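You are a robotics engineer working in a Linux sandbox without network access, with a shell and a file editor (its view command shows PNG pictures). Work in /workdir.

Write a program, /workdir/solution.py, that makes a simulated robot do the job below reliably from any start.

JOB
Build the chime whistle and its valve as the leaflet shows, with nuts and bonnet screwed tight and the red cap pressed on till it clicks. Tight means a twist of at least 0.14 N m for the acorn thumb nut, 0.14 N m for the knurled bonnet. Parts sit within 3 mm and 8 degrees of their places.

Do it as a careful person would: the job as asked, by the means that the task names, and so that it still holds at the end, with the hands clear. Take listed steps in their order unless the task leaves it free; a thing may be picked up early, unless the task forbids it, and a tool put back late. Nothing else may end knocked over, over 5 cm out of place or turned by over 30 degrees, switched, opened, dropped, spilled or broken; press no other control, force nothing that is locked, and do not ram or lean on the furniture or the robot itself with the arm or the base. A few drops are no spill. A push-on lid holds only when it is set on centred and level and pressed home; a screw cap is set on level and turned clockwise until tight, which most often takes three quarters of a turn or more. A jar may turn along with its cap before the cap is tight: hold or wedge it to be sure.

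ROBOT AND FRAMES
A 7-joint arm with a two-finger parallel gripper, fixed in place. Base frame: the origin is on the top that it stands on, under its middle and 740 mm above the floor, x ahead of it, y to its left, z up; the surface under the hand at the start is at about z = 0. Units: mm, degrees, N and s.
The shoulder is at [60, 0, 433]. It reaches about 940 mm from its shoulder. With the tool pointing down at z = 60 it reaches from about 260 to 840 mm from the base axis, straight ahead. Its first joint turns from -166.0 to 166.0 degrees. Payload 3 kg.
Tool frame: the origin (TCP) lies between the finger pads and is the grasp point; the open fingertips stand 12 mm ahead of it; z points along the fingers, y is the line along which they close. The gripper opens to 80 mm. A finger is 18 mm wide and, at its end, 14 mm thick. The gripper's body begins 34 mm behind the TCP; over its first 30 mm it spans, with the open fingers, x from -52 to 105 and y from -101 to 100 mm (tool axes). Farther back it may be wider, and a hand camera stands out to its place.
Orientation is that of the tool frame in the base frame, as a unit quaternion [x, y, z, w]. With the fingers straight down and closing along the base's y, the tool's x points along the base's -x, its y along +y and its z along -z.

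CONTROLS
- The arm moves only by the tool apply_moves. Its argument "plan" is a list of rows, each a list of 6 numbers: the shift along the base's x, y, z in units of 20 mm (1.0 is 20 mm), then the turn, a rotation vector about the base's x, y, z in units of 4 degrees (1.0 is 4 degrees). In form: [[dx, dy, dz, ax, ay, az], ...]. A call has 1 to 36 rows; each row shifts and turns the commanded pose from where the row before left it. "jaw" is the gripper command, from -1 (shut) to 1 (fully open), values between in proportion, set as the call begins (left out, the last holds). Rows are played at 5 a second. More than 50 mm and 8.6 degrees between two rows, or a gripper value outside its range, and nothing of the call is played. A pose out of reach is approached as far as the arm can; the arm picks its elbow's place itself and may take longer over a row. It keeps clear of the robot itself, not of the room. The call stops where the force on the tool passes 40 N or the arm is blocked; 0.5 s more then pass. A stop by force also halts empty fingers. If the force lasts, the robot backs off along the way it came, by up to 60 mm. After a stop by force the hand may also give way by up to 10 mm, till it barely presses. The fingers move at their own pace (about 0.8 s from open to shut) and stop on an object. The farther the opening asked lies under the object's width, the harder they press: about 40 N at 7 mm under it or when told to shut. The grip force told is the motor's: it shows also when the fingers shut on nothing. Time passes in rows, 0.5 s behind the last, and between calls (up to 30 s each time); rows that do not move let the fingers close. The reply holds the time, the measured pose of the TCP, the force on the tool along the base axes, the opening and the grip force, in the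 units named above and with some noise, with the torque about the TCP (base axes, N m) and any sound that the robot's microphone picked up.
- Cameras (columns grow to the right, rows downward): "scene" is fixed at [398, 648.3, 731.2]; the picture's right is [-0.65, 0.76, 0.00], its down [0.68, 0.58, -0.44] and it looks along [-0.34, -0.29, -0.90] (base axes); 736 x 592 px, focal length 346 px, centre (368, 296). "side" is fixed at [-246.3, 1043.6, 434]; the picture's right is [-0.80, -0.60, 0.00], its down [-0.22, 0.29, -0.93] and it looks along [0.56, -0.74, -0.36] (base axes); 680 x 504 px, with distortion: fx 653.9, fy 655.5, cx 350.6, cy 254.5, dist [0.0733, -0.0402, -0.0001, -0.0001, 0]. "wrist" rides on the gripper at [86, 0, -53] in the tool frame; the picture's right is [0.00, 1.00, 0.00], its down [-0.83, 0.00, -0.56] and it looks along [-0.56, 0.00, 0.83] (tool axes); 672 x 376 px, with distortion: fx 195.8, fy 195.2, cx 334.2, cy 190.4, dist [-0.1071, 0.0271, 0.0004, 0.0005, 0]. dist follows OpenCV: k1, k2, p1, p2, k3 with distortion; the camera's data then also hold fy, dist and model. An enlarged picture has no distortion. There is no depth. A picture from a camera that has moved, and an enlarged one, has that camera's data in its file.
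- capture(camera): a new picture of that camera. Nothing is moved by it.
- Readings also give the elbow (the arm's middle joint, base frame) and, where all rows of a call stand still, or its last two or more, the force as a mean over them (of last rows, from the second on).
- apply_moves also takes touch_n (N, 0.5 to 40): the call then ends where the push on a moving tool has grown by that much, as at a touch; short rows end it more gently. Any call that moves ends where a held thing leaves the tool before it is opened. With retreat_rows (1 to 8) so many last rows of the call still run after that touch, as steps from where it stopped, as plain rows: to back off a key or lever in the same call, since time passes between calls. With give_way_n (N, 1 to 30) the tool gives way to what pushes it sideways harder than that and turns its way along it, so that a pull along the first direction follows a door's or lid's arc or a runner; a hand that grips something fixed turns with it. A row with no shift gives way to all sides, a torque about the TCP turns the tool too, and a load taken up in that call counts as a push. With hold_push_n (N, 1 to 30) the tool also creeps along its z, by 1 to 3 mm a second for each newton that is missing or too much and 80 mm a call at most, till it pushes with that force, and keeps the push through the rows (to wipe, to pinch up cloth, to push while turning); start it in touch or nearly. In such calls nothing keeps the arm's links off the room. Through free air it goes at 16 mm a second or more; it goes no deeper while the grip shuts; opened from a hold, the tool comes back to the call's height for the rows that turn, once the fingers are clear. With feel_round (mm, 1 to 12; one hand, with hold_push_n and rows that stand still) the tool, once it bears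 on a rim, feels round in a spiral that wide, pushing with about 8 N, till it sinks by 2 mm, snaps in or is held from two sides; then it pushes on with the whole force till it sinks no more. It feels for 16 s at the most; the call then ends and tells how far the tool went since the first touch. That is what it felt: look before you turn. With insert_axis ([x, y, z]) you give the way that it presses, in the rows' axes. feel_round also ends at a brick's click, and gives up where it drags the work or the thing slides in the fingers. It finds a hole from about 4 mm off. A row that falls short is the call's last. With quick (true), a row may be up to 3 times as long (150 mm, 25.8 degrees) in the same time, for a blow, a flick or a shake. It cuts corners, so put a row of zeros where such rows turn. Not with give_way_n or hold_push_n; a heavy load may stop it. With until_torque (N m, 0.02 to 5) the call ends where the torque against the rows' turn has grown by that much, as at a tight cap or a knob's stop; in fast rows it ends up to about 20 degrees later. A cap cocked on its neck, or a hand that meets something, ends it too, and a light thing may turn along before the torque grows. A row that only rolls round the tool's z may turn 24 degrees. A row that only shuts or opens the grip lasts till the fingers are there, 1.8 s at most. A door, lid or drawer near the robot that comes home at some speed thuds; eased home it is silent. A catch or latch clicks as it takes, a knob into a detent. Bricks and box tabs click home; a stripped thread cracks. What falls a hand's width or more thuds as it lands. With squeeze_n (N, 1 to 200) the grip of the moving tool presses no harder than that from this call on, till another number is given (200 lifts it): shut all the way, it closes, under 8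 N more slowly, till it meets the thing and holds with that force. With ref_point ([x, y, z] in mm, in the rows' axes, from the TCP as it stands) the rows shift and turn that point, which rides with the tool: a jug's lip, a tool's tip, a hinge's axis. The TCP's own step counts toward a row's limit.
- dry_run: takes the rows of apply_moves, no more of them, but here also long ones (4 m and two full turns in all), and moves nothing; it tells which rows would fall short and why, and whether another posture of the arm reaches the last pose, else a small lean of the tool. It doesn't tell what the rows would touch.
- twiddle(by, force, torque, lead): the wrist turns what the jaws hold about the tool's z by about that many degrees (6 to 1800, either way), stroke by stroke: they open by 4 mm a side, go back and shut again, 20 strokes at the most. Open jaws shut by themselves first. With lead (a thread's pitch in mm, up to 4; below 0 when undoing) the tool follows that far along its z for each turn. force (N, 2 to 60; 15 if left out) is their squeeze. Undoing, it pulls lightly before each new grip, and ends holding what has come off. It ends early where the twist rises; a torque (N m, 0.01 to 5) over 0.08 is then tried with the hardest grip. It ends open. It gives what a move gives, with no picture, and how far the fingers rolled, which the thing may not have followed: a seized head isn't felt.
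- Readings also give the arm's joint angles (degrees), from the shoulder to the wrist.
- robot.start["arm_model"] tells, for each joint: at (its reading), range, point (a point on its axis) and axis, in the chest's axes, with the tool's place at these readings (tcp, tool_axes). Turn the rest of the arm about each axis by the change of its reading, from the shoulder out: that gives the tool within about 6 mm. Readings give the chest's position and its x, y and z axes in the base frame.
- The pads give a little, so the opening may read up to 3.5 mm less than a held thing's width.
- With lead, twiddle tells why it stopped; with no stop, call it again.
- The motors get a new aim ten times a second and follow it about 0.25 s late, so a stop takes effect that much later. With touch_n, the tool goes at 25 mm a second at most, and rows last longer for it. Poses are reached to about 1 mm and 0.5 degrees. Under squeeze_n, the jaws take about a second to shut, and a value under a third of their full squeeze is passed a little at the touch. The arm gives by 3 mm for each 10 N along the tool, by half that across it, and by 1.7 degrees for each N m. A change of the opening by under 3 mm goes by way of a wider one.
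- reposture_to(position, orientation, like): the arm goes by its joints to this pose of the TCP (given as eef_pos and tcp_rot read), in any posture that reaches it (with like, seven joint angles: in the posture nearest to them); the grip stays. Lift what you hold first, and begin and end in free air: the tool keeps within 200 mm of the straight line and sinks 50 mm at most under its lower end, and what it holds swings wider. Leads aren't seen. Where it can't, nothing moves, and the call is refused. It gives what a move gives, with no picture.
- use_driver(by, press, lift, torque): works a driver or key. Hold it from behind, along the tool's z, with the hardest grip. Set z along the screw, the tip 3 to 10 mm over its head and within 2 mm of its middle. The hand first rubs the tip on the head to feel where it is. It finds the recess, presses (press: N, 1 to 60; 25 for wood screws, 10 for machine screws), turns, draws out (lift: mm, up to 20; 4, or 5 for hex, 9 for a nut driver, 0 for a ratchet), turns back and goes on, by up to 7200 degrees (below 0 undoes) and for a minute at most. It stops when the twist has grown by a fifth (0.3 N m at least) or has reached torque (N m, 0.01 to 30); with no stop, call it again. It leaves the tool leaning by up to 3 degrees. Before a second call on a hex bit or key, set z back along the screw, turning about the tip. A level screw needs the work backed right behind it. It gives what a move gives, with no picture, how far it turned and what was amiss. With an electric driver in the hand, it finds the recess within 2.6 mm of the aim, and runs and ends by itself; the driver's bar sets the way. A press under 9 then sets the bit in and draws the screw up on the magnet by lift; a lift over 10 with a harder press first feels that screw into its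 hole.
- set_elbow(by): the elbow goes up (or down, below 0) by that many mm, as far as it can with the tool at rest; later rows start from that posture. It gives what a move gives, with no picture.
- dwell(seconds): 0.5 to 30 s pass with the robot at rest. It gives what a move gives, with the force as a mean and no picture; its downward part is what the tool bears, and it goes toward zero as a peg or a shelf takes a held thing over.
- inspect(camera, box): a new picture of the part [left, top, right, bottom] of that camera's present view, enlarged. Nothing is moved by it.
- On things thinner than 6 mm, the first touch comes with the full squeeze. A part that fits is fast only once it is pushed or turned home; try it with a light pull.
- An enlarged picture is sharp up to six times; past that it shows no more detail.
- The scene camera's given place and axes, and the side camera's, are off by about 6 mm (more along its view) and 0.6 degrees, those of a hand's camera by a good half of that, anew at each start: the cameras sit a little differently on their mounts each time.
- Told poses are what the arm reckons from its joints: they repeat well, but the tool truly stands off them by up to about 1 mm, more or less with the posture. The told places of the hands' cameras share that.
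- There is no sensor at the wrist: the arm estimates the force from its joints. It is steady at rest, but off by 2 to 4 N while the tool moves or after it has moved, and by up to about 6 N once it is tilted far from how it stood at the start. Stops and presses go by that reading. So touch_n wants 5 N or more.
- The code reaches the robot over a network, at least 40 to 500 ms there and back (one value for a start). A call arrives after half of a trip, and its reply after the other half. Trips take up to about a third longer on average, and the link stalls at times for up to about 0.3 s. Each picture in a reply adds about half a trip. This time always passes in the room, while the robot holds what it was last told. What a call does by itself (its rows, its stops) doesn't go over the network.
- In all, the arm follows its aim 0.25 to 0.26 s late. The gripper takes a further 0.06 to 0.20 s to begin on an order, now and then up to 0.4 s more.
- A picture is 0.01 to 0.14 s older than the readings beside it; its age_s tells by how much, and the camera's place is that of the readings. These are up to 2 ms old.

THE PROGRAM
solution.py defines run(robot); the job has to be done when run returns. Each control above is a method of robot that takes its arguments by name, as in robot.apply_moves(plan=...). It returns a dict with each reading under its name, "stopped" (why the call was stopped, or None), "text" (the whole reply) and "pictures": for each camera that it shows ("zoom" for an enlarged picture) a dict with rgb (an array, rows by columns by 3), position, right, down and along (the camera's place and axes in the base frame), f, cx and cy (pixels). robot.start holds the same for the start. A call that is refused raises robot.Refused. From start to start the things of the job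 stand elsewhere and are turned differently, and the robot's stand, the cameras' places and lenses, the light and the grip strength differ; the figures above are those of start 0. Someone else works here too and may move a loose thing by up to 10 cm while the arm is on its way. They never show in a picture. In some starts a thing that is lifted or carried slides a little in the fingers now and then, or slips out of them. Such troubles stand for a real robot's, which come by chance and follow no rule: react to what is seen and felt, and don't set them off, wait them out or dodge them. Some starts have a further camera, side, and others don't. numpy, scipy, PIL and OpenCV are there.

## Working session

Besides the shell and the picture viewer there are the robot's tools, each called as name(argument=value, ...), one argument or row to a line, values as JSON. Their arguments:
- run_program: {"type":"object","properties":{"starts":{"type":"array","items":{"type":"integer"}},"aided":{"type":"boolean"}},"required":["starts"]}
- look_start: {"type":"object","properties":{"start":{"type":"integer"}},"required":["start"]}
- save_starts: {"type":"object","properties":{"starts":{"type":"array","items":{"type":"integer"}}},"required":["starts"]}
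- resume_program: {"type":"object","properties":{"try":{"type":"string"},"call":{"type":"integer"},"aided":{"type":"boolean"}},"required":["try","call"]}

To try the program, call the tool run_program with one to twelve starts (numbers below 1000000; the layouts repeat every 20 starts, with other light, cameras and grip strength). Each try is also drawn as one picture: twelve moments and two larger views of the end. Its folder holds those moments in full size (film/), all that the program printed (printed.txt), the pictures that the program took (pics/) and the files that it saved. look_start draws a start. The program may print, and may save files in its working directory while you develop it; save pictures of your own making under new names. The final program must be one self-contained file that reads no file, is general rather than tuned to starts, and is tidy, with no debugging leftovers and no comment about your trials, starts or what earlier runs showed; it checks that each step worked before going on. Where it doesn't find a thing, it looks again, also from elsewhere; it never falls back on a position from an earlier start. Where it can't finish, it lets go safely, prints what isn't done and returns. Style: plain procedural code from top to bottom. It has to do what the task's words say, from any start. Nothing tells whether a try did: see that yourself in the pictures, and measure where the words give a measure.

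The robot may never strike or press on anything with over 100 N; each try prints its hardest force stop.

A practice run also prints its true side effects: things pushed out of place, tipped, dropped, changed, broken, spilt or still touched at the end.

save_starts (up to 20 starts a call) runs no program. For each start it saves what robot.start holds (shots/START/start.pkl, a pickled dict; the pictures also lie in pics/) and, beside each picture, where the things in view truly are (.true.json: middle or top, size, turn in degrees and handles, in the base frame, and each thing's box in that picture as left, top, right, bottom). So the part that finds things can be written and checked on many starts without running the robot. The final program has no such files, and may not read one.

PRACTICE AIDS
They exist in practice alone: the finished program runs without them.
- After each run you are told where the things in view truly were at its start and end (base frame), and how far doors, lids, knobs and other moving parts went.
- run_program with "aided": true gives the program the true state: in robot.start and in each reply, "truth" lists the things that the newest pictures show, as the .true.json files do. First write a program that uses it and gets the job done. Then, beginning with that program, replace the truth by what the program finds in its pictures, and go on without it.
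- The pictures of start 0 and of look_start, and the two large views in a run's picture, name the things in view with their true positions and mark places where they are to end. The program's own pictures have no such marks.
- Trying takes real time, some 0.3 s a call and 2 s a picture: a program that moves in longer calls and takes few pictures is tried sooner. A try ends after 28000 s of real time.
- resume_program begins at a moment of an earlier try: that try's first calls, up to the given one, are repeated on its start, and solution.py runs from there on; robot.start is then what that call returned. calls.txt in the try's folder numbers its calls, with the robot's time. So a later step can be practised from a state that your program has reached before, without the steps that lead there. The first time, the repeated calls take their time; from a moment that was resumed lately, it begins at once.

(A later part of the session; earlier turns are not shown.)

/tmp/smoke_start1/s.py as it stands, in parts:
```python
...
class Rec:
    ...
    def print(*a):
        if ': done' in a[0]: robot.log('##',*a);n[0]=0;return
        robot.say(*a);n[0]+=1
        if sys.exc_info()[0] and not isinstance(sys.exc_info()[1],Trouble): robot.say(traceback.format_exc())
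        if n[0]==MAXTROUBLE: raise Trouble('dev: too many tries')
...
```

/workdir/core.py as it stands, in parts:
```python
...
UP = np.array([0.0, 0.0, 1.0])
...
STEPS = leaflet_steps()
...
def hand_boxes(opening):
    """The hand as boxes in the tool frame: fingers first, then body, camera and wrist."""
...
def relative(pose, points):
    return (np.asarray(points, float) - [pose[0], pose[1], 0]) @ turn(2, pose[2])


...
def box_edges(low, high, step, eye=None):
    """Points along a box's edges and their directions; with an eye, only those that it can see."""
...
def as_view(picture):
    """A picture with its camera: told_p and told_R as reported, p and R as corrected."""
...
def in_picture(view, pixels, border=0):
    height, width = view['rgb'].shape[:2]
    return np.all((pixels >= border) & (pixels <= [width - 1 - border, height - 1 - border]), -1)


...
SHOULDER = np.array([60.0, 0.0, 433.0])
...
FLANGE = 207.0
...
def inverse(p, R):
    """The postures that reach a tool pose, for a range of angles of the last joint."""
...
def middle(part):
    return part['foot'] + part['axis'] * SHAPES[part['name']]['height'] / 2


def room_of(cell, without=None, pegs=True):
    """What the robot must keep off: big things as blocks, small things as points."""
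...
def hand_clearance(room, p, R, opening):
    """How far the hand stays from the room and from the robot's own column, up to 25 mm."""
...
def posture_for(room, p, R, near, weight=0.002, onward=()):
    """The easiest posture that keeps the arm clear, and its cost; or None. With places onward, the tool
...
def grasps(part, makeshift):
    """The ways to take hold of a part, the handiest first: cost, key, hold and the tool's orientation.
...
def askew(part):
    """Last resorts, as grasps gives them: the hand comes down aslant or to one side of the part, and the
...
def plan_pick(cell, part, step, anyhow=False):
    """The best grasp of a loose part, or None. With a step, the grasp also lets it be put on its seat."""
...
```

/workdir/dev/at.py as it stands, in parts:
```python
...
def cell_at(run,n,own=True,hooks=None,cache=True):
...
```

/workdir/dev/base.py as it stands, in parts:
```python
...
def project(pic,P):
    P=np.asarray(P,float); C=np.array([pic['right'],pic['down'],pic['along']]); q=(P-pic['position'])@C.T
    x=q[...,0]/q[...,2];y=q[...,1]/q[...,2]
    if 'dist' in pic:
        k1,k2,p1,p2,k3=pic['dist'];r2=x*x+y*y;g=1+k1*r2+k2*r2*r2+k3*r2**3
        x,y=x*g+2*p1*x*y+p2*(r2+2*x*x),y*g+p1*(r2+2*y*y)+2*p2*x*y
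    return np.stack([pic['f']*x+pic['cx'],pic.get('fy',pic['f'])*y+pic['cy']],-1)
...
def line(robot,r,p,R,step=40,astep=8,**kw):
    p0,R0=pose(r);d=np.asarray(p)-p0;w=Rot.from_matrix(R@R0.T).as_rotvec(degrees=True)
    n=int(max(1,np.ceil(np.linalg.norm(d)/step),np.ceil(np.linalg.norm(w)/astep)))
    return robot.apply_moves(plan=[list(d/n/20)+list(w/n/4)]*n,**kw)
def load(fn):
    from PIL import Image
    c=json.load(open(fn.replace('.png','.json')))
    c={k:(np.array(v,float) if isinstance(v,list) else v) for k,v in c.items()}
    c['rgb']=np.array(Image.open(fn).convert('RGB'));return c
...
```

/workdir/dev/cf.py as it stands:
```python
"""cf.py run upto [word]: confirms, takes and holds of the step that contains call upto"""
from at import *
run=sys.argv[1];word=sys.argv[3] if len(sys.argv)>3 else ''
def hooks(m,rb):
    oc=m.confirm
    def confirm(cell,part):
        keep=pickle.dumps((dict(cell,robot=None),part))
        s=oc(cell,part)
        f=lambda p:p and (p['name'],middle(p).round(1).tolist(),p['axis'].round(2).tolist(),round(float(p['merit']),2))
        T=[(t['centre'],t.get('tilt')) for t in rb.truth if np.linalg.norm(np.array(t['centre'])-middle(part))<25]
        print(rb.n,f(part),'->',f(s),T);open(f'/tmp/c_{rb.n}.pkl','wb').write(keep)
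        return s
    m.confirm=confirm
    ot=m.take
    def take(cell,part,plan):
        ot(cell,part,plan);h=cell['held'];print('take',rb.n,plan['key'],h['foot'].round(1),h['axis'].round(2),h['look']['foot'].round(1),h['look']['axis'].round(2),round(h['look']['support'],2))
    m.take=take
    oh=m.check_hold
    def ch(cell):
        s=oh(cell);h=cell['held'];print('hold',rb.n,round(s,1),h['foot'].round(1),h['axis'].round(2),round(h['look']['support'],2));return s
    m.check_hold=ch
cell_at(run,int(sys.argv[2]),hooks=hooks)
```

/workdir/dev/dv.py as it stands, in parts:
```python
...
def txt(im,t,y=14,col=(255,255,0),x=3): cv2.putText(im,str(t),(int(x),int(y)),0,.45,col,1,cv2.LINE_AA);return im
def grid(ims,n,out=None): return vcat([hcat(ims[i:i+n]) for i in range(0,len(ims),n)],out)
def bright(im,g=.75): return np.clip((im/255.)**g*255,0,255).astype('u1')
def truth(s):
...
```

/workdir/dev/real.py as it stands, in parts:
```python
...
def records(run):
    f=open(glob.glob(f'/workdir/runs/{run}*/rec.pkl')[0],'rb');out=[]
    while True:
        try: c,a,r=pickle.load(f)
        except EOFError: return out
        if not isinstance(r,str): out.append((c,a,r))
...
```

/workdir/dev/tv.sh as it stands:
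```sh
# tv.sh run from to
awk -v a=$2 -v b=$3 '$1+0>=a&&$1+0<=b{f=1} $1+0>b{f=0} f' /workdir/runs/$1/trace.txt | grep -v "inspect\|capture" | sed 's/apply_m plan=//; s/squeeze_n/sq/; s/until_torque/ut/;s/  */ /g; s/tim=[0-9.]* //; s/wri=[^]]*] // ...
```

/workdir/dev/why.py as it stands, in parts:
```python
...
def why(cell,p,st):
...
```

```bash
cd /workdir; cat dev/real.py dev/pics.py; dev/py dev/cf.py 028_start239 835 2>&1 | tail -45 | cut -c1-220; grep -n "##" runs/028_start239/trace.txt | tail -20
```

```text
"""traced, recorded runs; Replay plays a record back"""
import sys,os;sys.path.insert(0,'/workdir/dev')
from dv import *
def pack(r):
    r=dict(r)
    if 'pictures' in r: r['pictures']={k:dict(v,rgb=cv2.imencode('.png',np.asarray(v['rgb']))[1]) for k,v in r['pictures'].items() if k in('wrist','zoom')}
    return r
def unpack(r):
    if 'pictures' in r: r=dict(r,pictures={k:dict(v,rgb=cv2.imdecode(v['rgb'],1)) for k,v in r['pictures'].items()})
    return r
class Rec:
    def __init__(s,robot,n=0):
        s.robot=robot;s.start=robot.start;s.Refused=robot.Refused;s.n=n;s.t=0;s.f=open('rec.pkl','wb');pickle.dump(('start',{},pack(robot.start)),s.f)
    def __getattr__(s,control):
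        def call(**a):
            try: r=getattr(s.robot,control)(**a)
            except s.Refused as e: pickle.dump((control,a,str(e)),s.f);s.log('REFUSED',control,e);raise
            s.n+=1;s.t=r.get('time',s.t);pickle.dump((control,a,pack(r) if control in('capture','inspect') else {k:v for k,v in r.items() if k!='pictures'}),s.f);s.f.flush()
            b={k:(round(v,2) if k=='jaw' else v if k!='plan' else f'{len(v)}x{(np.sum(v,0)*[20,20,20,4,4,4]).round(1)}') for k,v in a.items() if k not in('orientation','position','like','camera')}
            s.log(s.n,control[:7],*[f'{k}={v}' for k,v in b.items()],'->',*[f'{k[:3]}={r[k]}' for k in('time','eef_pos','force','wrist_torque','opening','joint angles') if k in r])
            rest=r.get('text','').split('chest axes')[-1].split('\n')[1:] if 'eef_pos' in r else []
            if rest: s.log('    TEXT',' | '.join(rest)[:300])
            return r
        return call
    def log(s,*a):
        with open('trace.txt','a') as f: print(*a,file=f)
    def say(s,*a): print(f'[{s.n} {s.t:.0f}s]',*a);s.log('##',*a)
class Replay:
    class Refused(Exception): pass
    class End(BaseException): pass
    def __init__(s,run,upto=10**9):
        s.f=open(glob.glob(f'/workdir/runs/{run}*/rec.pkl')[0] if '/' not in run else run,'rb');s.start=unpack(pickle.load(s.f)[2]);s.n=0;s.upto=upto;s.t=0;s.truth=s.start.get('truth')
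    def __getattr__(s,control):
        def call(**a):
            if s.n>=s.upto: raise Replay.End
            try: c,b,r=pickle.load(s.f)
            except EOFError: raise Replay.End
            if c!=control: print('DIVERGED',s.n,c,control);raise Replay.End
            if isinstance(r,str): raise s.Refused(r)
            s.n+=1;s.t=r.get('time',s.t);s.truth=r.get('truth',s.truth);return unpack(r)
        return call
    def log(s,*a): pass
    def say(s,*a): print(f'[{s.n} {s.t:.0f}s]',*a)
def records(run):
    f=open(glob.glob(f'/workdir/runs/{run}*/rec.pkl')[0],'rb');out=[]
    while True:
        try: c,a,r=pickle.load(f)
        except EOFError: return out
        if not isinstance(r,str): out.append((c,a,r))
def snapshot(cell,tag): pickle.dump({k:v for k,v in cell.items() if k not in('robot',)},open(f'state_{tag}.pkl','wb'))
def play(robot,ks=None,budget=1e9,tries=20):
    """core.run on a subset of the steps, with snapshots"""
    co=core.carry_out;t0=time.time();n=[0]
    def pr(*a):
        if ': done' in a[0]: robot.log('##',*a);n[0]=0;return
        robot.say(*a);n[0]+=1
        if n[0]==tries: raise Trouble('dev: too many tries')
    core.print=pr
    def carry(cell,step):
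        k=[s['title'] for s in STEPS].index(step['title'])
        if ks is not None and k not in ks: return
        if time.time()-t0>budget: raise Trouble('dev: out of time')
        if isinstance(robot,Rec): snapshot(cell,f'{k}_{robot.n}')
        co(cell,step)
    core.carry_out=carry
    try: core.run(robot)
    except Replay.End: pass
    finally: core.carry_out=co
    robot.say('end, real',round(time.time()-t0),'cpu',round(time.process_time()))
"""pics.py run from to: all pictures taken between two calls"""
from at import *
run=sys.argv[1];a,b=int(sys.argv[2]),int(sys.argv[3])
R=records(run);ims=[]
for n,r in enumerate(R,1):
    if a<=n<=b and r[0] in('inspect','capture'):
        rep=unpack(r[2]);pic=list(rep['pictures'].values())[0]['rgb']
        s=420/max(pic.shape[:2])
        im=cv2.resize(bright(pic),None,fx=s,fy=s,interpolation=cv2.INTER_AREA)
        ims.append(txt(im,(n,)))
grid(ims,int(sys.argv[4]) if len(sys.argv)>4 else 4,'/tmp/a.png')
642 ('cap', [350.5, 188.9, 11.2], [0.97, 0.25, -0.05], 0.51) -> ('cap', [348.4, 185.2, 11.8], [0.31, -0.94, 0.11], 0.68) []
646 ('cap', [348.4, 185.2, 11.8], [0.31, -0.94, 0.11], 0.68) -> ('cap', [346.0, 187.3, 11.2], [-0.98, 0.2, 0.03], 0.47) []
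650 ('cap', [346.0, 187.3, 11.2], [-0.98, 0.2, 0.03], 0.47) -> ('cap', [348.2, 185.3, 17.5], [-0.0, 0.0, -1.0], 0.47) []
654 ('cap', [348.2, 185.3, 17.5], [-0.0, 0.0, -1.0], 0.47) -> ('cap', [346.9, 185.8, 11.0], [-0.11, -0.99, -0.01], 0.58) []
red cap: the cap could not be approached
659 ('cap', [346.9, 185.8, 11.0], [-0.11, -0.99, -0.01], 0.58) -> ('cap', [346.9, 188.2, 11.1], [-0.74, 0.67, -0.03], 0.67) []
663 ('cap', [346.9, 188.2, 11.1], [-0.74, 0.67, -0.03], 0.67) -> ('cap', [348.5, 189.3, 11.1], [0.41, 0.91, -0.02], 0.63) []
667 ('cap', [348.5, 189.3, 11.1], [0.41, 0.91, -0.02], 0.63) -> ('cap', [348.8, 185.8, 11.1], [0.59, -0.81, -0.03], 0.69) []
671 ('cap', [348.8, 185.8, 11.1], [0.59, -0.81, -0.03], 0.69) -> ('cap', [349.2, 187.2, 11.0], [0.97, -0.23, 0.0], 0.48) []
red cap: the cap could not be approached
676 ('cap', [349.2, 187.2, 11.0], [0.97, -0.23, 0.0], 0.48) -> ('cap', [347.5, 187.9, 11.9], [-0.09, 0.99, 0.13], 0.59) []
680 ('cap', [347.5, 187.9, 11.9], [-0.09, 0.99, 0.13], 0.59) -> ('cap', [347.0, 190.0, 11.1], [-0.51, 0.86, -0.03], 0.52) []
684 ('cap', [347.0, 190.0, 11.1], [-0.51, 0.86, -0.03], 0.52) -> ('cap', [346.7, 185.3, 11.7], [-0.42, -0.9, 0.1], 0.54) []
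688 ('cap', [346.7, 185.3, 11.7], [-0.42, -0.9, 0.1], 0.54) -> ('cap', [346.4, 188.9, 11.0], [-0.65, 0.76, 0.0], 0.56) []
red cap: the cap could not be approached
693 ('cap', [346.4, 188.9, 11.0], [-0.65, 0.76, 0.0], 0.56) -> ('cap', [347.3, 185.2, 11.2], [-0.27, -0.96, 0.03], 0.75) []
697 ('cap', [347.3, 185.2, 11.2], [-0.27, -0.96, 0.03], 0.75) -> ('cap', [346.4, 188.5, 11.2], [-0.71, 0.7, 0.03], 0.54) []
702 ('cap', [346.4, 188.5, 11.2], [-0.71, 0.7, 0.03], 0.54) -> ('cap', [347.7, 189.2, 11.0], [-0.15, 0.99, -0.0], 0.57) []
707 ('cap', [347.7, 189.2, 11.0], [-0.15, 0.99, -0.0], 0.57) -> ('cap', [348.1, 186.8, 11.0], [0.66, -0.76, 0.0], 0.51) []
red cap: the cap could not be approached
712 ('cap', [348.1, 186.8, 11.0], [0.66, -0.76, 0.0], 0.51) -> ('cap', [347.5, 185.3, 11.1], [-0.23, -0.97, 0.01], 0.73) []
716 ('cap', [347.5, 185.3, 11.1], [-0.23, -0.97, 0.01], 0.73) -> ('cap', [346.1, 188.7, 11.4], [-0.71, 0.7, 0.05], 0.53) []
721 ('cap', [346.1, 188.7, 11.4], [-0.71, 0.7, 0.05], 0.53) -> ('cap', [348.2, 185.6, 11.3], [-0.18, -0.98, 0.04], 0.54) []
726 ('cap', [348.2, 185.6, 11.3], [-0.18, -0.98, 0.04], 0.54) -> ('cap', [346.2, 188.4, 11.3], [-0.77, 0.63, 0.04], 0.55) []
red cap: the cap could not be approached
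731 ('cap', [346.2, 188.4, 11.3], [-0.77, 0.63, 0.04], 0.55) -> ('cap', [347.4, 188.8, 11.0], [-0.44, 0.9, -0.01], 0.54) []
736 ('cap', [347.4, 188.8, 11.0], [-0.44, 0.9, -0.01], 0.54) -> ('cap', [348.7, 187.0, 11.2], [0.99, -0.12, -0.07], 0.59) []
740 ('cap', [348.7, 187.0, 11.2], [0.99, -0.12, -0.07], 0.59) -> ('cap', [348.2, 185.0, 17.5], [-0.0, 0.0, -1.0], 0.46) []
744 ('cap', [348.2, 185.0, 17.5], [-0.0, 0.0, -1.0], 0.46) -> ('cap', [347.1, 185.5, 11.0], [-0.07, -1.0, -0.01], 0.59) []
red cap: the cap could not be approached
749 ('cap', [347.1, 185.5, 11.0], [-0.07, -1.0, -0.01], 0.59) -> ('cap', [347.3, 188.0, 11.1], [-0.75, 0.66, -0.03], 0.65) []
753 ('cap', [347.3, 188.0, 11.1], [-0.75, 0.66, -0.03], 0.65) -> ('cap', [348.2, 189.1, 11.1], [0.37, 0.93, -0.02], 0.62) []
757 ('cap', [348.2, 189.1, 11.1], [0.37, 0.93, -0.02], 0.62) -> ('cap', [348.8, 186.0, 11.1], [0.59, -0.81, -0.03], 0.71) []
761 ('cap', [348.8, 186.0, 11.1], [0.59, -0.81, -0.03], 0.71) -> ('cap', [347.2, 189.1, 11.8], [-0.27, 0.96, 0.12], 0.44) []
red cap: the cap could not be approached
767 ('cap', [347.2, 189.1, 11.8], [-0.27, 0.96, 0.12], 0.44) -> ('cap', [347.5, 190.0, 11.1], [-0.53, 0.85, -0.04], 0.54) []
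771 ('cap', [347.5, 190.0, 11.1], [-0.53, 0.85, -0.04], 0.54) -> ('cap', [346.2, 187.0, 11.3], [-1.0, -0.01, 0.05], 0.62) []
775 ('cap', [346.2, 187.0, 11.3], [-1.0, -0.01, 0.05], 0.62) -> ('cap', [346.6, 188.5, 7.5], [-0.0, 0.0, 1.0], 0.48) []
779 ('cap', [346.6, 188.5, 7.5], [-0.0, 0.0, 1.0], 0.48) -> ('cap', [347.3, 188.1, 7.5], [0.0, 0.0, -1.0], 0.51) []
783 ('cap', [347.3, 188.1, 7.5], [0.0, 0.0, -1.0], 0.51) -> ('cap', [347.1, 188.7, 7.5], [0.0, -0.0, -1.0], 0.45) []
take 788 (157, (7, 22), np.float64(5.5), 8) [ 3.  -0.1  1.7] [0.39 0.   0.92] [-14.6  -0.1   6.2] [0.43 0.   0.9 ] 0.63
808 ('cap', [414.1, -107.4, 7.5], [0.0, -0.0, -1.0], 0.75) -> ('cap', [412.7, -106.8, 7.5], [0.0, 0.0, -1.0], 0.51) []
take 813 (154, (4, 22), 0, 8) [-1.9  1.   4.7] [0.44 0.   0.9 ] [-2.   1.   4.5] [0.47 0.   0.88] 0.69
830 ('cap', [425.4, -148.6, 7.5], [0.0, 0.0, 1.0], 0.69) -> ('cap', [425.4, -148.9, 7.5], [0.0, 0.0, 1.0], 0.75) []
take 835 (0, (10, 22), 0, 6) [ 0.5  0.1 16.2] [-0.  0. -1.] [ 1.   0.1 16.5] [ 0.02  0.   -1.  ] 0.81
193:## middle spindle: done
218:## large spindle: done
241:## small bell: done
266:## middle bell: done
290:## large bell: done
373:## nut on the small bell: done
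444:## nut on the middle bell: done
511:## nut on the large bell: done
543:## spring: done
573:## plunger: done
668:## bonnet: done
685:## red cap: the cap could not be approached
703:## red cap: the cap could not be approached
721:## red cap: the cap could not be approached
741:## red cap: the cap could not be approached
761:## red cap: the cap could not be approached
780:## red cap: the cap could not be approached
798:## red cap: the cap could not be approached
890:## red cap: done
894:## end, real 2340 cpu 223
```

```bash
cd /workdir; dev/py dev/pics.py 028_start239 640 700 5; echo
```

```text
(no output)
```

View /tmp/a.png

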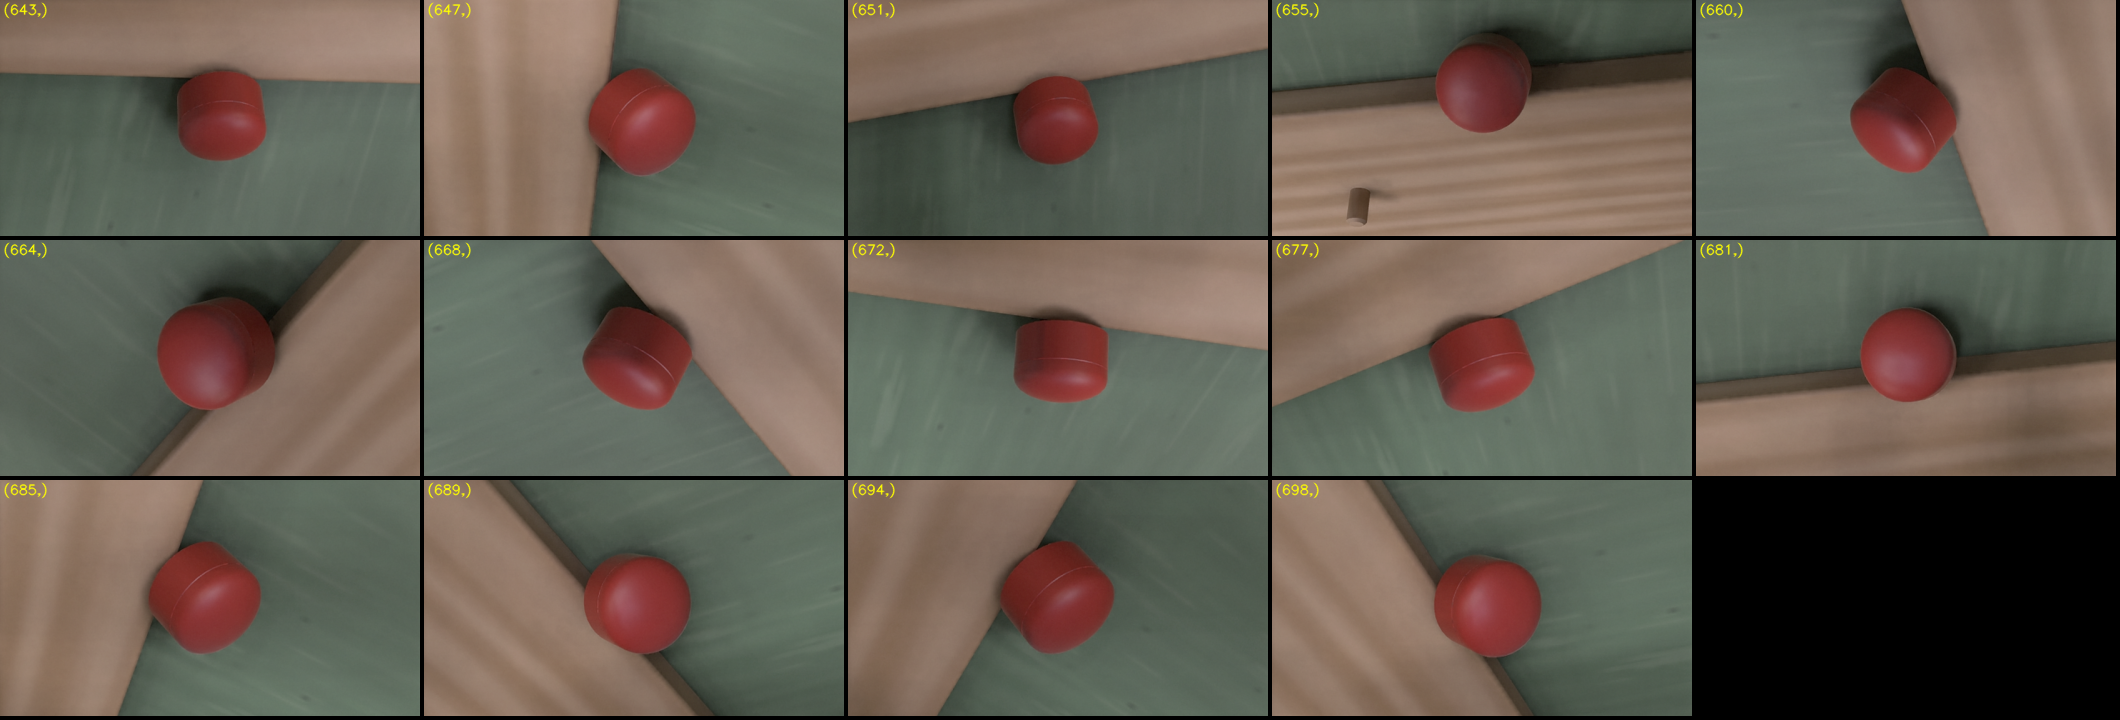

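```bash
cd /workdir; cat dev/conf.py dev/why.py dev/dv.py; grep -n "##" runs/028_start233/trace.txt | tail -22; W=200 sh dev/tv.sh 028_start233 770 790
```

```text
"""conf.py run upto: redo the confirms of a recorded run with the present code"""
from at import *
run=sys.argv[1];ims=[];J=[]
def hooks(m,rb):
    cf=m.confirm
    def f(cell,part):
        J.append((dict(cell,loose=[p for p in cell['loose']],robot=None),part,rb.n+1));return cf(cell,part)
    m.confirm=f
cell_at(run,int(sys.argv[2]),hooks=hooks);R=records(run)
for c,part,n in J:
    if n>=len(R): break
    v=view_at(run,n,c,R);core.look_at=lambda *a:v;s=core.confirm(c,part);im=bright(v['rgb'])
    print(n,part['name'],middle(part).round(1),round(part['merit'],2),'->',s and (middle(s).round(1),s['axis'].round(1),round(s['merit'],2),round(s['seen'],2)))
    if s: dots(im,v,outline(SHAPES[s['name']],s['foot'],s['axis'],v['p'])[0][::2],(255,0,255))
    ims.append(txt(cv2.resize(im,None,fx=.6,fy=.6,interpolation=cv2.INTER_AREA),(n,)))
grid(ims,4,'/tmp/a.png')
import sys;sys.path.insert(0,'/workdir/dev')
from pl import *
import collections
def why(cell,p,st):
    print(p['name'],p['foot'],p['axis'],'man',cell['manifold'],relative(cell['manifold'],p['foot']),'leaf',relative(cell['leaflet'],p['foot']))
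    room=room_of(cell,p,False);n=collections.defaultdict(list);keys={}
    for cost,key,hold,R in grasps(p,st is None):
        q=p['foot']-R@hold['foot'];n['all'].append(key[0]);way = unit(UP - R[:, 2]) if R[2, 2] > -0.9 else UP
        if hand_clearance(room,q,R,hold['width']+8)<.6: continue
        n['clear'].append(key[0])
        if min(hand_clearance(room, q + d * way, R, hold['width'] + 8) for d in (12, 30, HOVER)) < 0.6: continue
        n['clearup'].append(key[0])
        if not posture_for(room,q,R,cell['joints']): continue
        n['reach'].append(key[0]);high=posture_for(room,q,R,cell['joints'],onward=[q+HOVER*way])
        if not high: continue
        n['hover'].append(key[0])
        if not freed(dict(cell, held=hold, opening=hold['width']), room, q + HOVER * way, R, high[0], 110): continue
        n['raised'].append(key[0]);keys[key]=hold
    print('  ',{k:(len(v),sorted(set(v),key=str) if k!='all' else '') for k,v in n.items()})
    vp=core.viewpoint
    if st is None: return
    for key in list(keys)[::max(1,len(keys)//5)]:
        c=[0]
        def v(*a): c[0]+=1;return vp(*a)
        core.viewpoint=v;r=plan_placing(cell,room,keys[key],st);core.viewpoint=vp;print('  ',key,'ways',c[0],r and round(r['cost'],1))
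if __name__=='__main__':
  for lay,k in eval(sys.argv[1]):
    m,cell=world(lay,k,0,float(sys.argv[2]) if len(sys.argv)>2 else 0);st=STEPS[k];p=[q for q in cell['loose'] if q['name']==st['name']][0]
    print(lay,end=' ');why(cell,p,st);why(cell,p,None)
import sys,pickle,json,time,glob; sys.path.insert(0,'/workdir'); sys.path.insert(0,'/workdir/dev')
from core import *
import core
from rect import hcat,vcat
from base import load,shot
np.set_printoptions(precision=2,suppress=True,linewidth=170)
def rs(i,s=.7): return cv2.resize(i,None,fx=s,fy=s,interpolation=cv2.INTER_AREA)
def dots(im,v,P,col=(0,255,255),r=1):
    for u in project(v,P): cv2.circle(im,(int(u[0]*8),int(u[1]*8)),r*6,col,-1,cv2.LINE_AA,3)
    return im
def txt(im,t,y=14,col=(255,255,0),x=3): cv2.putText(im,str(t),(int(x),int(y)),0,.45,col,1,cv2.LINE_AA);return im
def grid(ims,n,out=None): return vcat([hcat(ims[i:i+n]) for i in range(0,len(ims),n)],out)
def bright(im,g=.75): return np.clip((im/255.)**g*255,0,255).astype('u1')
def truth(s):
    d={}
    for c in ('scene','wrist','side'):
        try:
            for t in json.load(open(f'/workdir/shots/{s}/pics/000_{c}.true.json'))['things']: d[(t['name'],tuple(t['centre']))]=t
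        except FileNotFoundError: pass
    out=[]
    for t in d.values():
        n=t['name'].replace('whistle ','').replace('steam ','').replace('valve ','').replace('acorn thumb ','').replace('knurled ','')
        out.append(dict(t,name=n,centre=np.array(t['centre'])))
    return out
153:## small spindle: done
178:## middle spindle: done
191:## large spindle: the large spindle slipped out of the fingers
287:## large spindle: done
299:## small bell: the small bell slipped out of the fingers
330:## small bell: done
355:## middle bell: done
385:## large bell: done
450:## nut on the small bell: done
523:## nut on the middle bell: the seat of the nut could not be measured
563:## nut on the middle bell: the seat of the nut could not be measured
604:## nut on the middle bell: the seat of the nut could not be measured
644:## nut on the middle bell: the seat of the nut could not be measured
684:## nut on the middle bell: the seat of the nut could not be measured
726:## nut on the middle bell: the seat of the nut could not be measured
765:## nut on the middle bell: the seat of the nut could not be measured
813:## nut on the middle bell: the seat of the nut could not be measured
814:## Stopping: dev: too many tries. Not done: nut on the middle bell, nut on the large bell, spring, plunger, bonnet, red cap.
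817:## While standing clear: no free way there
820:## While standing clear: no free way there
823:## While standing clear: no free way there
824:## end, real 2102 cpu 208
770 repostu -> eef=[230.4 -380.0 259.1] for=[1.5 0.6 0.0] ope=18.7 joi=[-41.2 17.8 1.4 161.4 -120.9 95.8 -1.0]
771 3x[ 0. 0. -0. 0. 0. 0.] -> eef=[230.1 -380.3 259.2] for=[1.5 0.2 -0.2] ope=18.7 joi=[-41.2 17.8 1.4 161.4 -120.8 95.8 -1.1]
773 2x[ 0. 0. 20. 0. 0. 0.] -> eef=[229.7 -380.1 279.0] for=[0.7 0.4 -0.4] ope=18.7 joi=[-41.1 13.0 1.0 163.1 -121.3 94.2 -3.4]
774 3x[ 0. 0. 10. 0. 0. 0.] -> eef=[229.9 -380.0 289.0] for=[1.3 0.4 -0.5] ope=18.7 joi=[-41.1 10.6 0.8 163.9 -121.5 93.5 -4.6]
775 repostu -> eef=[193.2 -362.7 456.1] for=[2.4 -0.6 -0.9] ope=18.7 joi=[-8.7 -37.6 -30.6 166.9 -102.9 95.2 50.0]
REFUSED reposture_to it found no way there; nothing moved
776 repostu -> eef=[208.7 -324.9 411.4] for=[1.0 -0.3 -1.2] ope=18.7 joi=[3.4 -58.3 -43.0 168.3 -91.7 91.9 77.9]
REFUSED reposture_to it found no way there; nothing moved
777 repostu -> eef=[236.8 -288.7 375.9] for=[0.8 -0.9 -0.3] ope=18.7 joi=[13.2 -71.0 -52.2 168.8 -87.1 93.8 91.3]
REFUSED reposture_to it found no way there; nothing moved
REFUSED reposture_to it found no way there; nothing moved
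778 2x[ 17.5 25.2 -17.1 6.6 -7.9 -2.7] -> eef=[254.1 -263.3 358.3] for=[0.9 0.1 -0.1] ope=18.7 joi=[14.5 -73.0 -54.6 169.4 -83.3 89.6 98.0]
REFUSED reposture_to it found no way there; nothing moved
779 2x[ 18.3 30.2 -15.2 7.5 -6.6 -2.6] -> eef=[272.4 -232.9 343.2] for=[-0.2 0.2 -0.8] ope=18.7 joi=[13.7 -70.9 -55.4 170.1 -76.9 81.3 102.9]
## nut on the middle bell: the seat of the nut could not be measured
## Stopping: dev: too many tries. Not done: nut on the middle bell nut on the large bell spring plunger bonnet red cap.
782 2x[ 0. 0. 20. 0. 0. 0.] -> eef=[272.3 -232.7 363.0] for=[0.5 0.5 -1.1] ope=18.7 joi=[13.6 -71.8 -51.7 168.8 -73.2 83.1 101.4]
783 3x[0. 0. 5. 0. 0. 0.] -> eef=[272.3 -232.8 367.8] for=[-0.6 0.4 -0.7] ope=18.7 joi=[13.7 -72.0 -50.8 168.4 -72.4 83.5 101.0]
## While standing clear: no free way there
784 2x[ 0. 0. 20. 0. 0. 0.] -> eef=[272.4 -232.6 388.4] for=[-0.1 0.3 0.0] ope=18.7 joi=[14.5 -73.2 -47.7 166.7 -69.2 86.1 99.9]
785 3x[0. 0. 5. 0. 0. 0.] -> eef=[272.8 -233.4 393.1] for=[0.1 0.2 -0.6] ope=18.7 joi=[14.6 -73.1 -47.0 166.1 -68.6 86.4 99.5]
## While standing clear: no free way there
786 2x[ 0. 0. 20. 0. 0. 0.] -> eef=[272.5 -233.3 413.4] for=[0.4 -0.8 -1.0] ope=18.7 joi=[15.4 -73.7 -44.1 164.1 -65.7 88.8 98.5]
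787 3x[0. 0. 5. 0. 0. 0.] -> eef=[272.7 -233.3 418.3] for=[0.0 -0.1 -1.7] ope=18.7 joi=[15.4 -73.7 -43.4 163.6 -65.1 89.1 98.2]
## While standing clear: no free way there
## end real 2102 cpu 208
```

```bash
cd /workdir; cat > /tmp/t.py <<'E'
from at import *
R=records('028_start233')
last={}
for n,(c,a,r) in enumerate(R):
    for t in r.get('truth',[]):
        if 'bonnet' in t['name']:
            k=tuple(np.round(np.array(t['centre'])/4))
            if last.get('b')!=k: print(n,t['name'],t['centre'],t.get('tilt'),t.get('turn'))
            last['b']=k
E
dev/py /tmp/t.py; ls runs/028_start233; ls shots | head -50 | tr '\n' ' '
```

```text
0 knurled bonnet [483.0, -724.0, 13.0] 89 None
calls.txt
film
film.png
pics
printed.txt
rec.pkl
solution.py
state_0_55.pkl
state_10_431.pkl
state_1_77.pkl
state_2_100.pkl
state_3_126.pkl
state_4_148.pkl
state_5_172.pkl
state_6_278.pkl
state_7_318.pkl
state_8_342.pkl
state_9_370.pkl
trace.txt
0 1 10 11 12 13 14 15 16 17 18 19 2 3 4 5 6 7 8 9 
```

```bash
cd /workdir; ls runs | grep -E "start(13|33|53|113|213|233)$"; cat > /tmp/t.py <<'E'
from at import *
for s in range(20):
    for t in truth(s):
        if abs(t.get('tilt',0))>5 : print(s,t['name'],t['centre'],t['tilt'])
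print([ (t['name'],t['centre'].tolist()) for t in truth(13)])
E
dev/py /tmp/t.py; cat > /tmp/t2.py <<'E'
from at import *
cell=cell_at('028_start233',431)
print(cell['boards'],cell['manifold'],cell['wall'],cell['leaflet'])
for p in cell['loose']: print(p['name'],middle(p),p['axis'],round(p['merit'],2),[relative(b,middle(p)) for b in cell['boards']])
E
dev/py /tmp/t2.py
```

```text
005_start13
019_start13
022_start113
023_start113
028_start233
0 small spindle [127. 622.   9.] 94
0 plunger [304. 152.   6.] 97
2 small bell [776.  41.  13.] 90
2 middle bell [863. 116.  15.] 90
3 small chamber [149. 596.  11.] 65
4 middle bell [823. 237.  16.] 90
4 large bell [524. 349.  19.] 89
6 large bell [517. 481.  19.] 90
7 large spindle [ 600. -518.   12.] 97
8 spring [491. 107.   6.] 90
8 bonnet [347. -35.  13.] 90
9 small spindle [734. 330.   9.] 94
11 small bell [745.   9.  13.] 90
11 large chamber [393. 184.  14.] 53
11 large spindle [405. 260.  12.] 97
11 large bell [633. 299.  18.] 90
13 nut [ 478. -667.    8.] 117
13 bonnet [ 483. -724.   13.] 89
16 middle chamber [600.  36.  13.] 63
16 large spindle [478. 340.  12.] 97
16 nut [ 171. -342.    8.] 117
17 nut [499. 124.   8.] 117
18 middle spindle [587. 415.  10.] 96
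18 large chamber [623. 177.  13.] 45
18 nut [ 440. -260.    8.] 117
[('manifold', [263.0, -400.0, 70.0]), ('small chamber', [158.0, -162.0, 21.0]), ('small spindle', [421.0, -52.0, 39.0]), ('small bell', [125.0, -234.0, 23.0]), ('middle chamber', [361.0, -88.0, 21.0]), ('middle spindle', [299.0, 47.0, 35.0]), ('middle bell', [380.0, -254.0, 29.0]), ('large chamber', [240.0, 57.0, 11.0]), ('large spindle', [387.0, 28.0, 42.0]), ('large bell', [242.0, -16.0, 46.0]), ('spring', [362.0, -601.0, 25.0]), ('plunger', [148.0, -530.0, 22.0]), ('nut', [450.0, -755.0, 23.0]), ('nut', [187.0, -715.0, 23.0]), ('nut', [478.0, -667.0, 8.0]), ('bonnet', [483.0, -724.0, 13.0])]
[array([ 321.55, -105.27,  167.81]), array([ 303.78, -718.69,    8.56])] [ 263.31 -400.38  340.62] [ 683.06 -401.09   -0.02] [ 457.06 -401.     -0.02]
bonnet [ 484.45 -723.53   13.04] [0.99 0.13 0.  ] 0.72 [array([-289.81,  569.9 ,   13.04]), array([177.93, -31.66,  13.04])]
nut [ 451.02 -754.73   22.5 ] [-0.  0.  1.] 0.72 [array([-263.73,  607.47,   22.5 ]), array([140.23, -57.55,  22.5 ])]
nut [ 478.24 -667.4     8.3 ] [ 0.87 -0.05 -0.49] 0.76 [array([-271.9 ,  516.35,    8.3 ]), array([180.15,  24.76,   8.3 ])]
cap [ 259.58 -600.95    7.5 ] [ 0. -0.  1.] 0.6 [array([-44.13, 497.59,   7.5 ]), array([-26.2, 123. ,   7.5])]
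spring [ 362.47 -601.38   24.75] [-0. -0.  1.] 1.02 [array([-144.79,  476.28,   24.75]), array([ 75.48, 107.27,  24.75])]
plunger [ 149.29 -530.94   22.  ] [-0.  0.  1.] 0.8 [array([ 78.46, 452.45,  22.  ]), array([-124.85,  208.64,   22.  ])]
```

View /workdir/runs/028_start233/film.png

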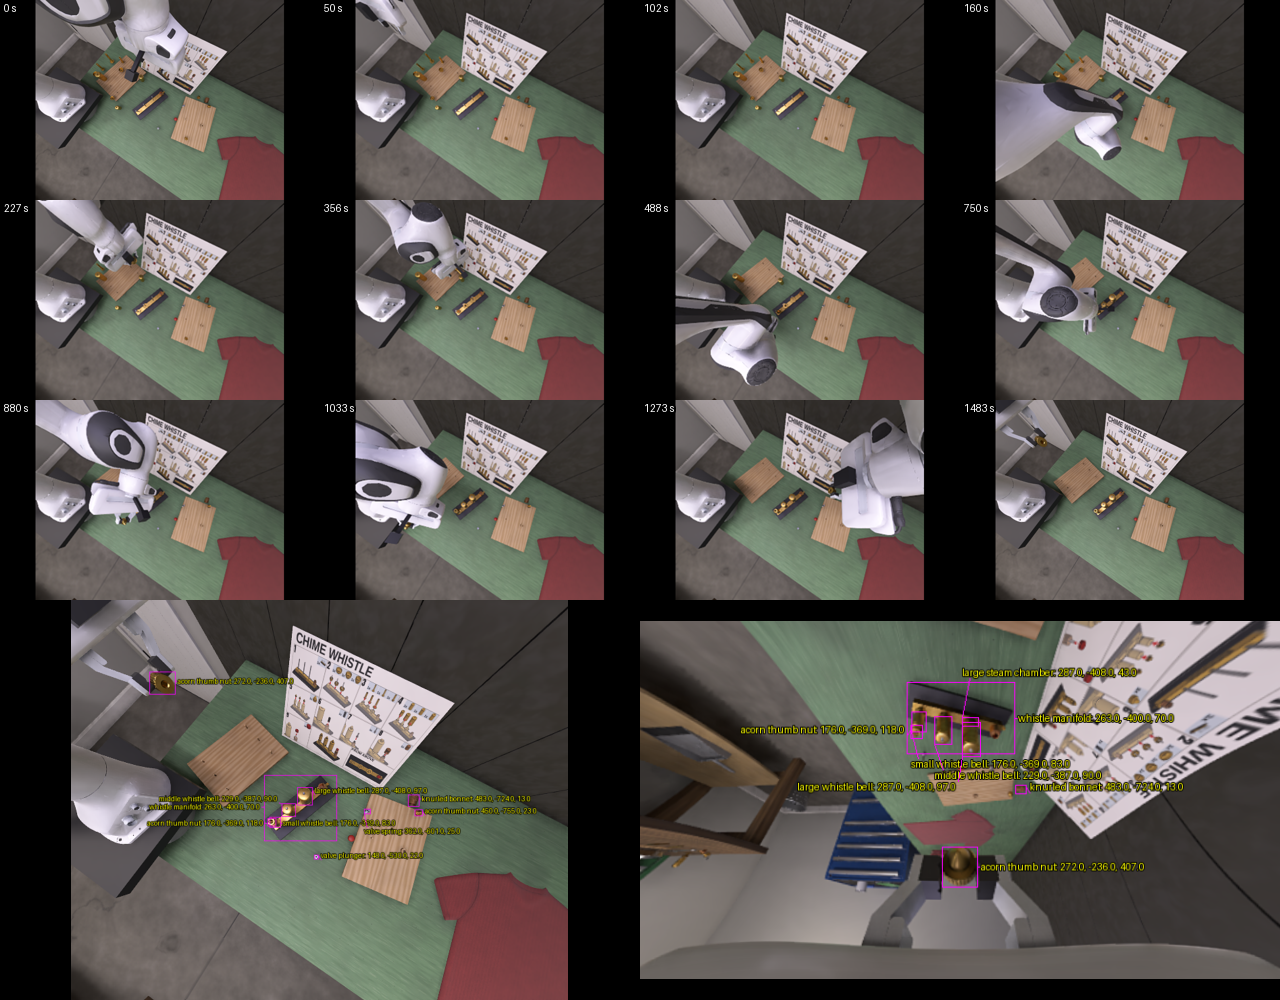

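```bash
cd /workdir; cat > /tmp/t2.py <<'E'
from at import *
from why import why
cell=cell_at('028_start233',431)
cell['loose']=[p for p in cell['loose'] if p['name'] in('bonnet','cap')]
cell['built']=[dict(step=s['title'],name=s['name'],axis=UP,foot=s['over']*[1,1,0]+s.get('tight',s['home'])*UP) for s in STEPS[:14]]
p=cell['loose'][0]
t=time.time();r=plan_pick(cell,p,STEPS[14]);print(r and (r['key'],r['cost']),time.time()-t)
t=time.time();r=plan_pick(cell,p,None,True);print(r and (r['key'],r['cost'],r['R'],r['posture'],'open' in r['hold']),time.time()-t)
why(cell,p,None)
E
dev/py /tmp/t2.py
```

```text
None 0.08167743682861328
None 2.2681353092193604
bonnet [ 468.08 -725.63   13.  ] [0.99 0.13 0.  ] man [ 263.31 -400.38  340.62] [ 301.08 -238.9    13.  ] leaf [  11.15 -324.63   13.  ]
   {'all': (2070, ''), 'clear': (59, [-104, -112, -88, -90, -96, 104, 112, 120, 128, 88, 90, 96]), 'clearup': (59, [-104, -112, -88, -90, -96, 104, 112, 120, 128, 88, 90, 96])}
```

```bash
cd /workdir; cat > /tmp/t2.py <<'E'
from at import *
cell=cell_at('028_start233',431)
cell['loose']=[p for p in cell['loose'] if p['name'] in('bonnet','cap')]
cell['built']=[dict(step=s['title'],name=s['name'],axis=UP,foot=s['over']*[1,1,0]+s.get('tight',s['home'])*UP) for s in STEPS[:14]]
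part=cell['loose'][0];room=room_of(cell,part,False)
def margin(p,R):
    x,y,z=(p-SHOULDER)@R
    return np.hypot(316, 82.5) + np.hypot(384, 82.5)-np.hypot(np.hypot(x, y) - 88, z - FLANGE)
out=[]
for G in (grasps(part,True),askew(part)):
  for cost,key,hold,R in G:
    b=hold.get('open',hold);q=part['foot']-R@b['foot'];m=margin(q,R)
    if m>-3:
        c=hand_clearance(room,q,R,b['width']+8)
        if c>-2.5: out.append((round(c,1),round(m,1),key,'open' in hold,R[:,2].round(2),R[:,0].round(2),len(inverse(q,R)),posture_for(room,q,R,cell['joints']) is not None))
for o in sorted(out,key=lambda o:-o[0])[:40]: print(o)
E
dev/py /tmp/t2.py
```

```text
(np.float64(-1.0), np.float64(-1.2), (112, (12, 26), np.float64(-5.5), 8), True, array([ 0.38, -0.36, -0.85]), array([ 0.86, -0.2 ,  0.47]), 0, False)
(np.float64(-1.1), np.float64(3.3), (120, (12, 26), np.float64(-5.5), 8), True, array([ 0.5 , -0.38, -0.78]), array([ 0.8 , -0.15,  0.59]), 39, True)
(np.float64(-1.1), np.float64(5.6), (128, (12, 26), np.float64(-5.5), 8), True, array([ 0.61, -0.4 , -0.69]), array([ 0.72, -0.1 ,  0.69]), 29, True)
(np.float64(-1.2), np.float64(1.3), (128, (12, 26), np.float64(-5.5), 8), True, array([ 0.64, -0.27, -0.72]), array([0.76, 0.07, 0.65]), 7, True)
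(np.float64(-2.0), np.float64(8.6), (90, 'ends', 0, np.float64(16.0)), True, array([ 0.05, -0.4 , -0.91]), array([-0.12,  0.91, -0.41]), 56, True)
(np.float64(-2.2), np.float64(-0.3), (120, (12, 26), np.float64(-5.5), 8), True, array([ 0.53, -0.28, -0.8 ]), array([0.84, 0.03, 0.54]), 0, False)
```

```bash
cd /workdir; cat >> /tmp/t2.py <<'E'
print()
for cost,key,hold,R in grasps(part,True):
    if key[1]=='ends' and key[3]>=12 and R[1,2]<-.1:
        q=part['foot']-R@hold['foot'];print(key,R[:,2].round(2),R[:,0].round(2),round(margin(q,R),1),round(hand_clearance(room,q,R,41),1),round(hand_clearance((room[0],room[1][:0]),q,R,41),1),round(hand_clearance(([c[[0,1,2,6,7]] for c in room[0]],room[1][:0]),q,R,41),1))
E
dev/py /tmp/t2.py | tail -18
```

```text
(np.float64(-2.2), np.float64(-0.3), (120, (12, 26), np.float64(-5.5), 8), True, array([ 0.53, -0.28, -0.8 ]), array([0.84, 0.03, 0.54]), 0, False)

(90, 'ends', 0, np.float64(12.0)) [ 0.03 -0.21 -0.98] [-0.12  0.97 -0.21] -25.2 -8.0 -8.0 1.1
(-90, 'ends', 0, np.float64(12.0)) [ 0.03 -0.21 -0.98] [ 0.12 -0.97  0.21] -25.2 -7.4 -7.4 1.1
(90, 'ends', 0, np.float64(12.0)) [ 0.05 -0.4  -0.91] [-0.12  0.91 -0.41] -1.5 -9.1 -9.1 -0.7
(-90, 'ends', 0, np.float64(12.0)) [ 0.05 -0.4  -0.91] [ 0.12 -0.91  0.41] -1.5 -7.0 -7.0 -0.7
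(90, 'ends', 0, np.float64(12.0)) [ 0.07 -0.54 -0.84] [-0.11  0.83 -0.54] 9.7 -10.0 -10.0 -2.3
(-90, 'ends', 0, np.float64(12.0)) [ 0.07 -0.54 -0.84] [ 0.11 -0.83  0.54] 9.7 -10.1 -10.1 -2.0
(-90, 'ends', 0, np.float64(12.0)) [ 0.09 -0.66 -0.74] [ 0.09 -0.74  0.67] 15.6 -9.6 -9.6 -3.1
(-90, 'ends', 0, np.float64(12.0)) [ 0.1  -0.76 -0.64] [ 0.08 -0.64  0.77] 17.2 -9.1 -9.1 -3.9
(90, 'ends', 0, np.float64(16.0)) [ 0.03 -0.21 -0.98] [-0.12  0.97 -0.21] -23.3 -5.9 -5.9 5.0
(-90, 'ends', 0, np.float64(16.0)) [ 0.03 -0.21 -0.98] [ 0.12 -0.97  0.21] -23.3 -8.7 -8.7 5.0
(90, 'ends', 0, np.float64(16.0)) [ 0.05 -0.4  -0.91] [-0.12  0.91 -0.41] 1.2 -11.2 -11.2 2.9
(-90, 'ends', 0, np.float64(16.0)) [ 0.05 -0.4  -0.91] [ 0.12 -0.91  0.41] 1.2 -9.0 -9.0 2.9
(90, 'ends', 0, np.float64(16.0)) [ 0.07 -0.54 -0.84] [-0.11  0.83 -0.54] 12.9 -12.0 -12.0 1.1
(-90, 'ends', 0, np.float64(16.0)) [ 0.07 -0.54 -0.84] [ 0.11 -0.83  0.54] 12.9 -10.1 -10.1 1.4
(-90, 'ends', 0, np.float64(16.0)) [ 0.09 -0.66 -0.74] [ 0.09 -0.74  0.67] 19.0 -11.1 -11.1 -0.1
(-90, 'ends', 0, np.float64(16.0)) [ 0.1  -0.76 -0.64] [ 0.08 -0.64  0.77] 20.9 -9.9 -9.9 -1.4
```

```bash
cd /workdir; cat dev/base.py; cat > /tmp/t3.py <<'E'
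from dv import *
ims=[]
for s in range(20):
    S=pickle.load(open(f'/workdir/shots/{s}/start.pkl','rb'))
    p,R=np.array(S['eef_pos']),Rotation.from_quat(S['tcp_rot']).as_matrix()
    for c in ('scene','side'):
        if c not in S['pictures']: continue
        v=as_view(S['pictures'][c]);B=hand_boxes(80)
        u=project(v,p-120*R[:,2])
        if not in_picture(v,u,30): continue
        sc=v['f'][0]/((p-120*R[:,2]-v['p'])@v['R'][2]);h=170*sc;k=200/h
        M=np.array([[k,0,200-k*u[0]],[0,k,200-k*u[1]]]);im=cv2.warpAffine(bright(v['rgb']),M,(400,400),flags=cv2.INTER_CUBIC)
        for q in project(v,p+box_edges(*B[12],5)[0]@R.T): cv2.circle(im,tuple(int(x) for x in M@np.append(q,1)),1,(255,0,255),-1)
        o=M@np.append(project(v,p-127*R[:,2]),1)
        for a,col in((0,(255,0,0)),(1,(0,255,0))):
            e=M@np.append(project(v,p-127*R[:,2]+70*R[:,a]),1);cv2.line(im,tuple(o.astype(int).tolist()),tuple(e.astype(int).tolist()),col,1)
        ims.append((sc,txt(im,(s,c,round(sc,2)))))
ims.sort(key=lambda x:-x[0]);grid([i for _,i in ims[:15]],5,'/tmp/a.png')
E
dev/py /tmp/t3.py
```

```text
import numpy as np, cv2, time, json
from scipy.spatial.transform import Rotation as Rot
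UP=np.array([0,0,1.])
def rotz(d): return Rot.from_euler('z',d,degrees=True).as_matrix()
def tool_rot(az,tilt=0.):
    """az: direction of tool +x (camera side); tilt>0 raises the camera side"""
    return rotz(az)@Rot.from_euler('y',-tilt,degrees=True).as_matrix()@np.diag([1.,-1,-1])
def pose(r): return np.array(r['eef_pos']),Rot.from_quat(r['tcp_rot']).as_matrix()
def project(pic,P):
    P=np.asarray(P,float); C=np.array([pic['right'],pic['down'],pic['along']]); q=(P-pic['position'])@C.T
    x=q[...,0]/q[...,2];y=q[...,1]/q[...,2]
    if 'dist' in pic:
        k1,k2,p1,p2,k3=pic['dist'];r2=x*x+y*y;g=1+k1*r2+k2*r2*r2+k3*r2**3
        x,y=x*g+2*p1*x*y+p2*(r2+2*x*x),y*g+p1*(r2+2*y*y)+2*p2*x*y
    return np.stack([pic['f']*x+pic['cx'],pic.get('fy',pic['f'])*y+pic['cy']],-1)
def wristcam(r,start):
    p0,R0=pose(start);w=start['pictures']['wrist'];p,R=pose(r);D=R@R0.T
    c=dict(w);c['position']=p+D@(w['position']-p0)
    for k in('right','down','along'):c[k]=D@w[k]
    return c
def line(robot,r,p,R,step=40,astep=8,**kw):
    p0,R0=pose(r);d=np.asarray(p)-p0;w=Rot.from_matrix(R@R0.T).as_rotvec(degrees=True)
    n=int(max(1,np.ceil(np.linalg.norm(d)/step),np.ceil(np.linalg.norm(w)/astep)))
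    return robot.apply_moves(plan=[list(d/n/20)+list(w/n/4)]*n,**kw)
def load(fn):
    from PIL import Image
    c=json.load(open(fn.replace('.png','.json')))
    c={k:(np.array(v,float) if isinstance(v,list) else v) for k,v in c.items()}
    c['rgb']=np.array(Image.open(fn).convert('RGB'));return c
def rays(pic,uv):
    uv=np.asarray(uv,float);x=(uv[...,0]-pic['cx'])/pic['f'];y=(uv[...,1]-pic['cy'])/pic.get('fy',pic['f'])
    if 'dist' in pic:
        k1,k2,p1,p2,k3=pic['dist'];xd,yd=x,y
        for _ in range(30):
            r2=x*x+y*y;g=1+k1*r2+k2*r2*r2
            x=x+.7*((xd-2*p1*x*y-p2*(r2+2*x*x))/g-x);y=y+.7*((yd-p1*(r2+2*y*y)-2*p2*x*y)/g-y)
    d=x[...,None]*pic['right']+y[...,None]*pic['down']+pic['along'];return d/np.linalg.norm(d,axis=-1,keepdims=True)
def tri(obs):
    A=np.zeros((3,3));b=np.zeros(3)
    for p,uv in obs:
        d=rays(p,uv);M=np.eye(3)-np.outer(d,d);A+=M;b+=M@p['position']
    return np.linalg.solve(A,b)
def onz(p,uv,z=0):
    d=rays(p,uv);return p['position']+d*((z-p['position'][2])/d[...,2])[...,None]
import pickle
def shot(s): return pickle.load(open(f'/workdir/shots/{s}/start.pkl','rb'))
```

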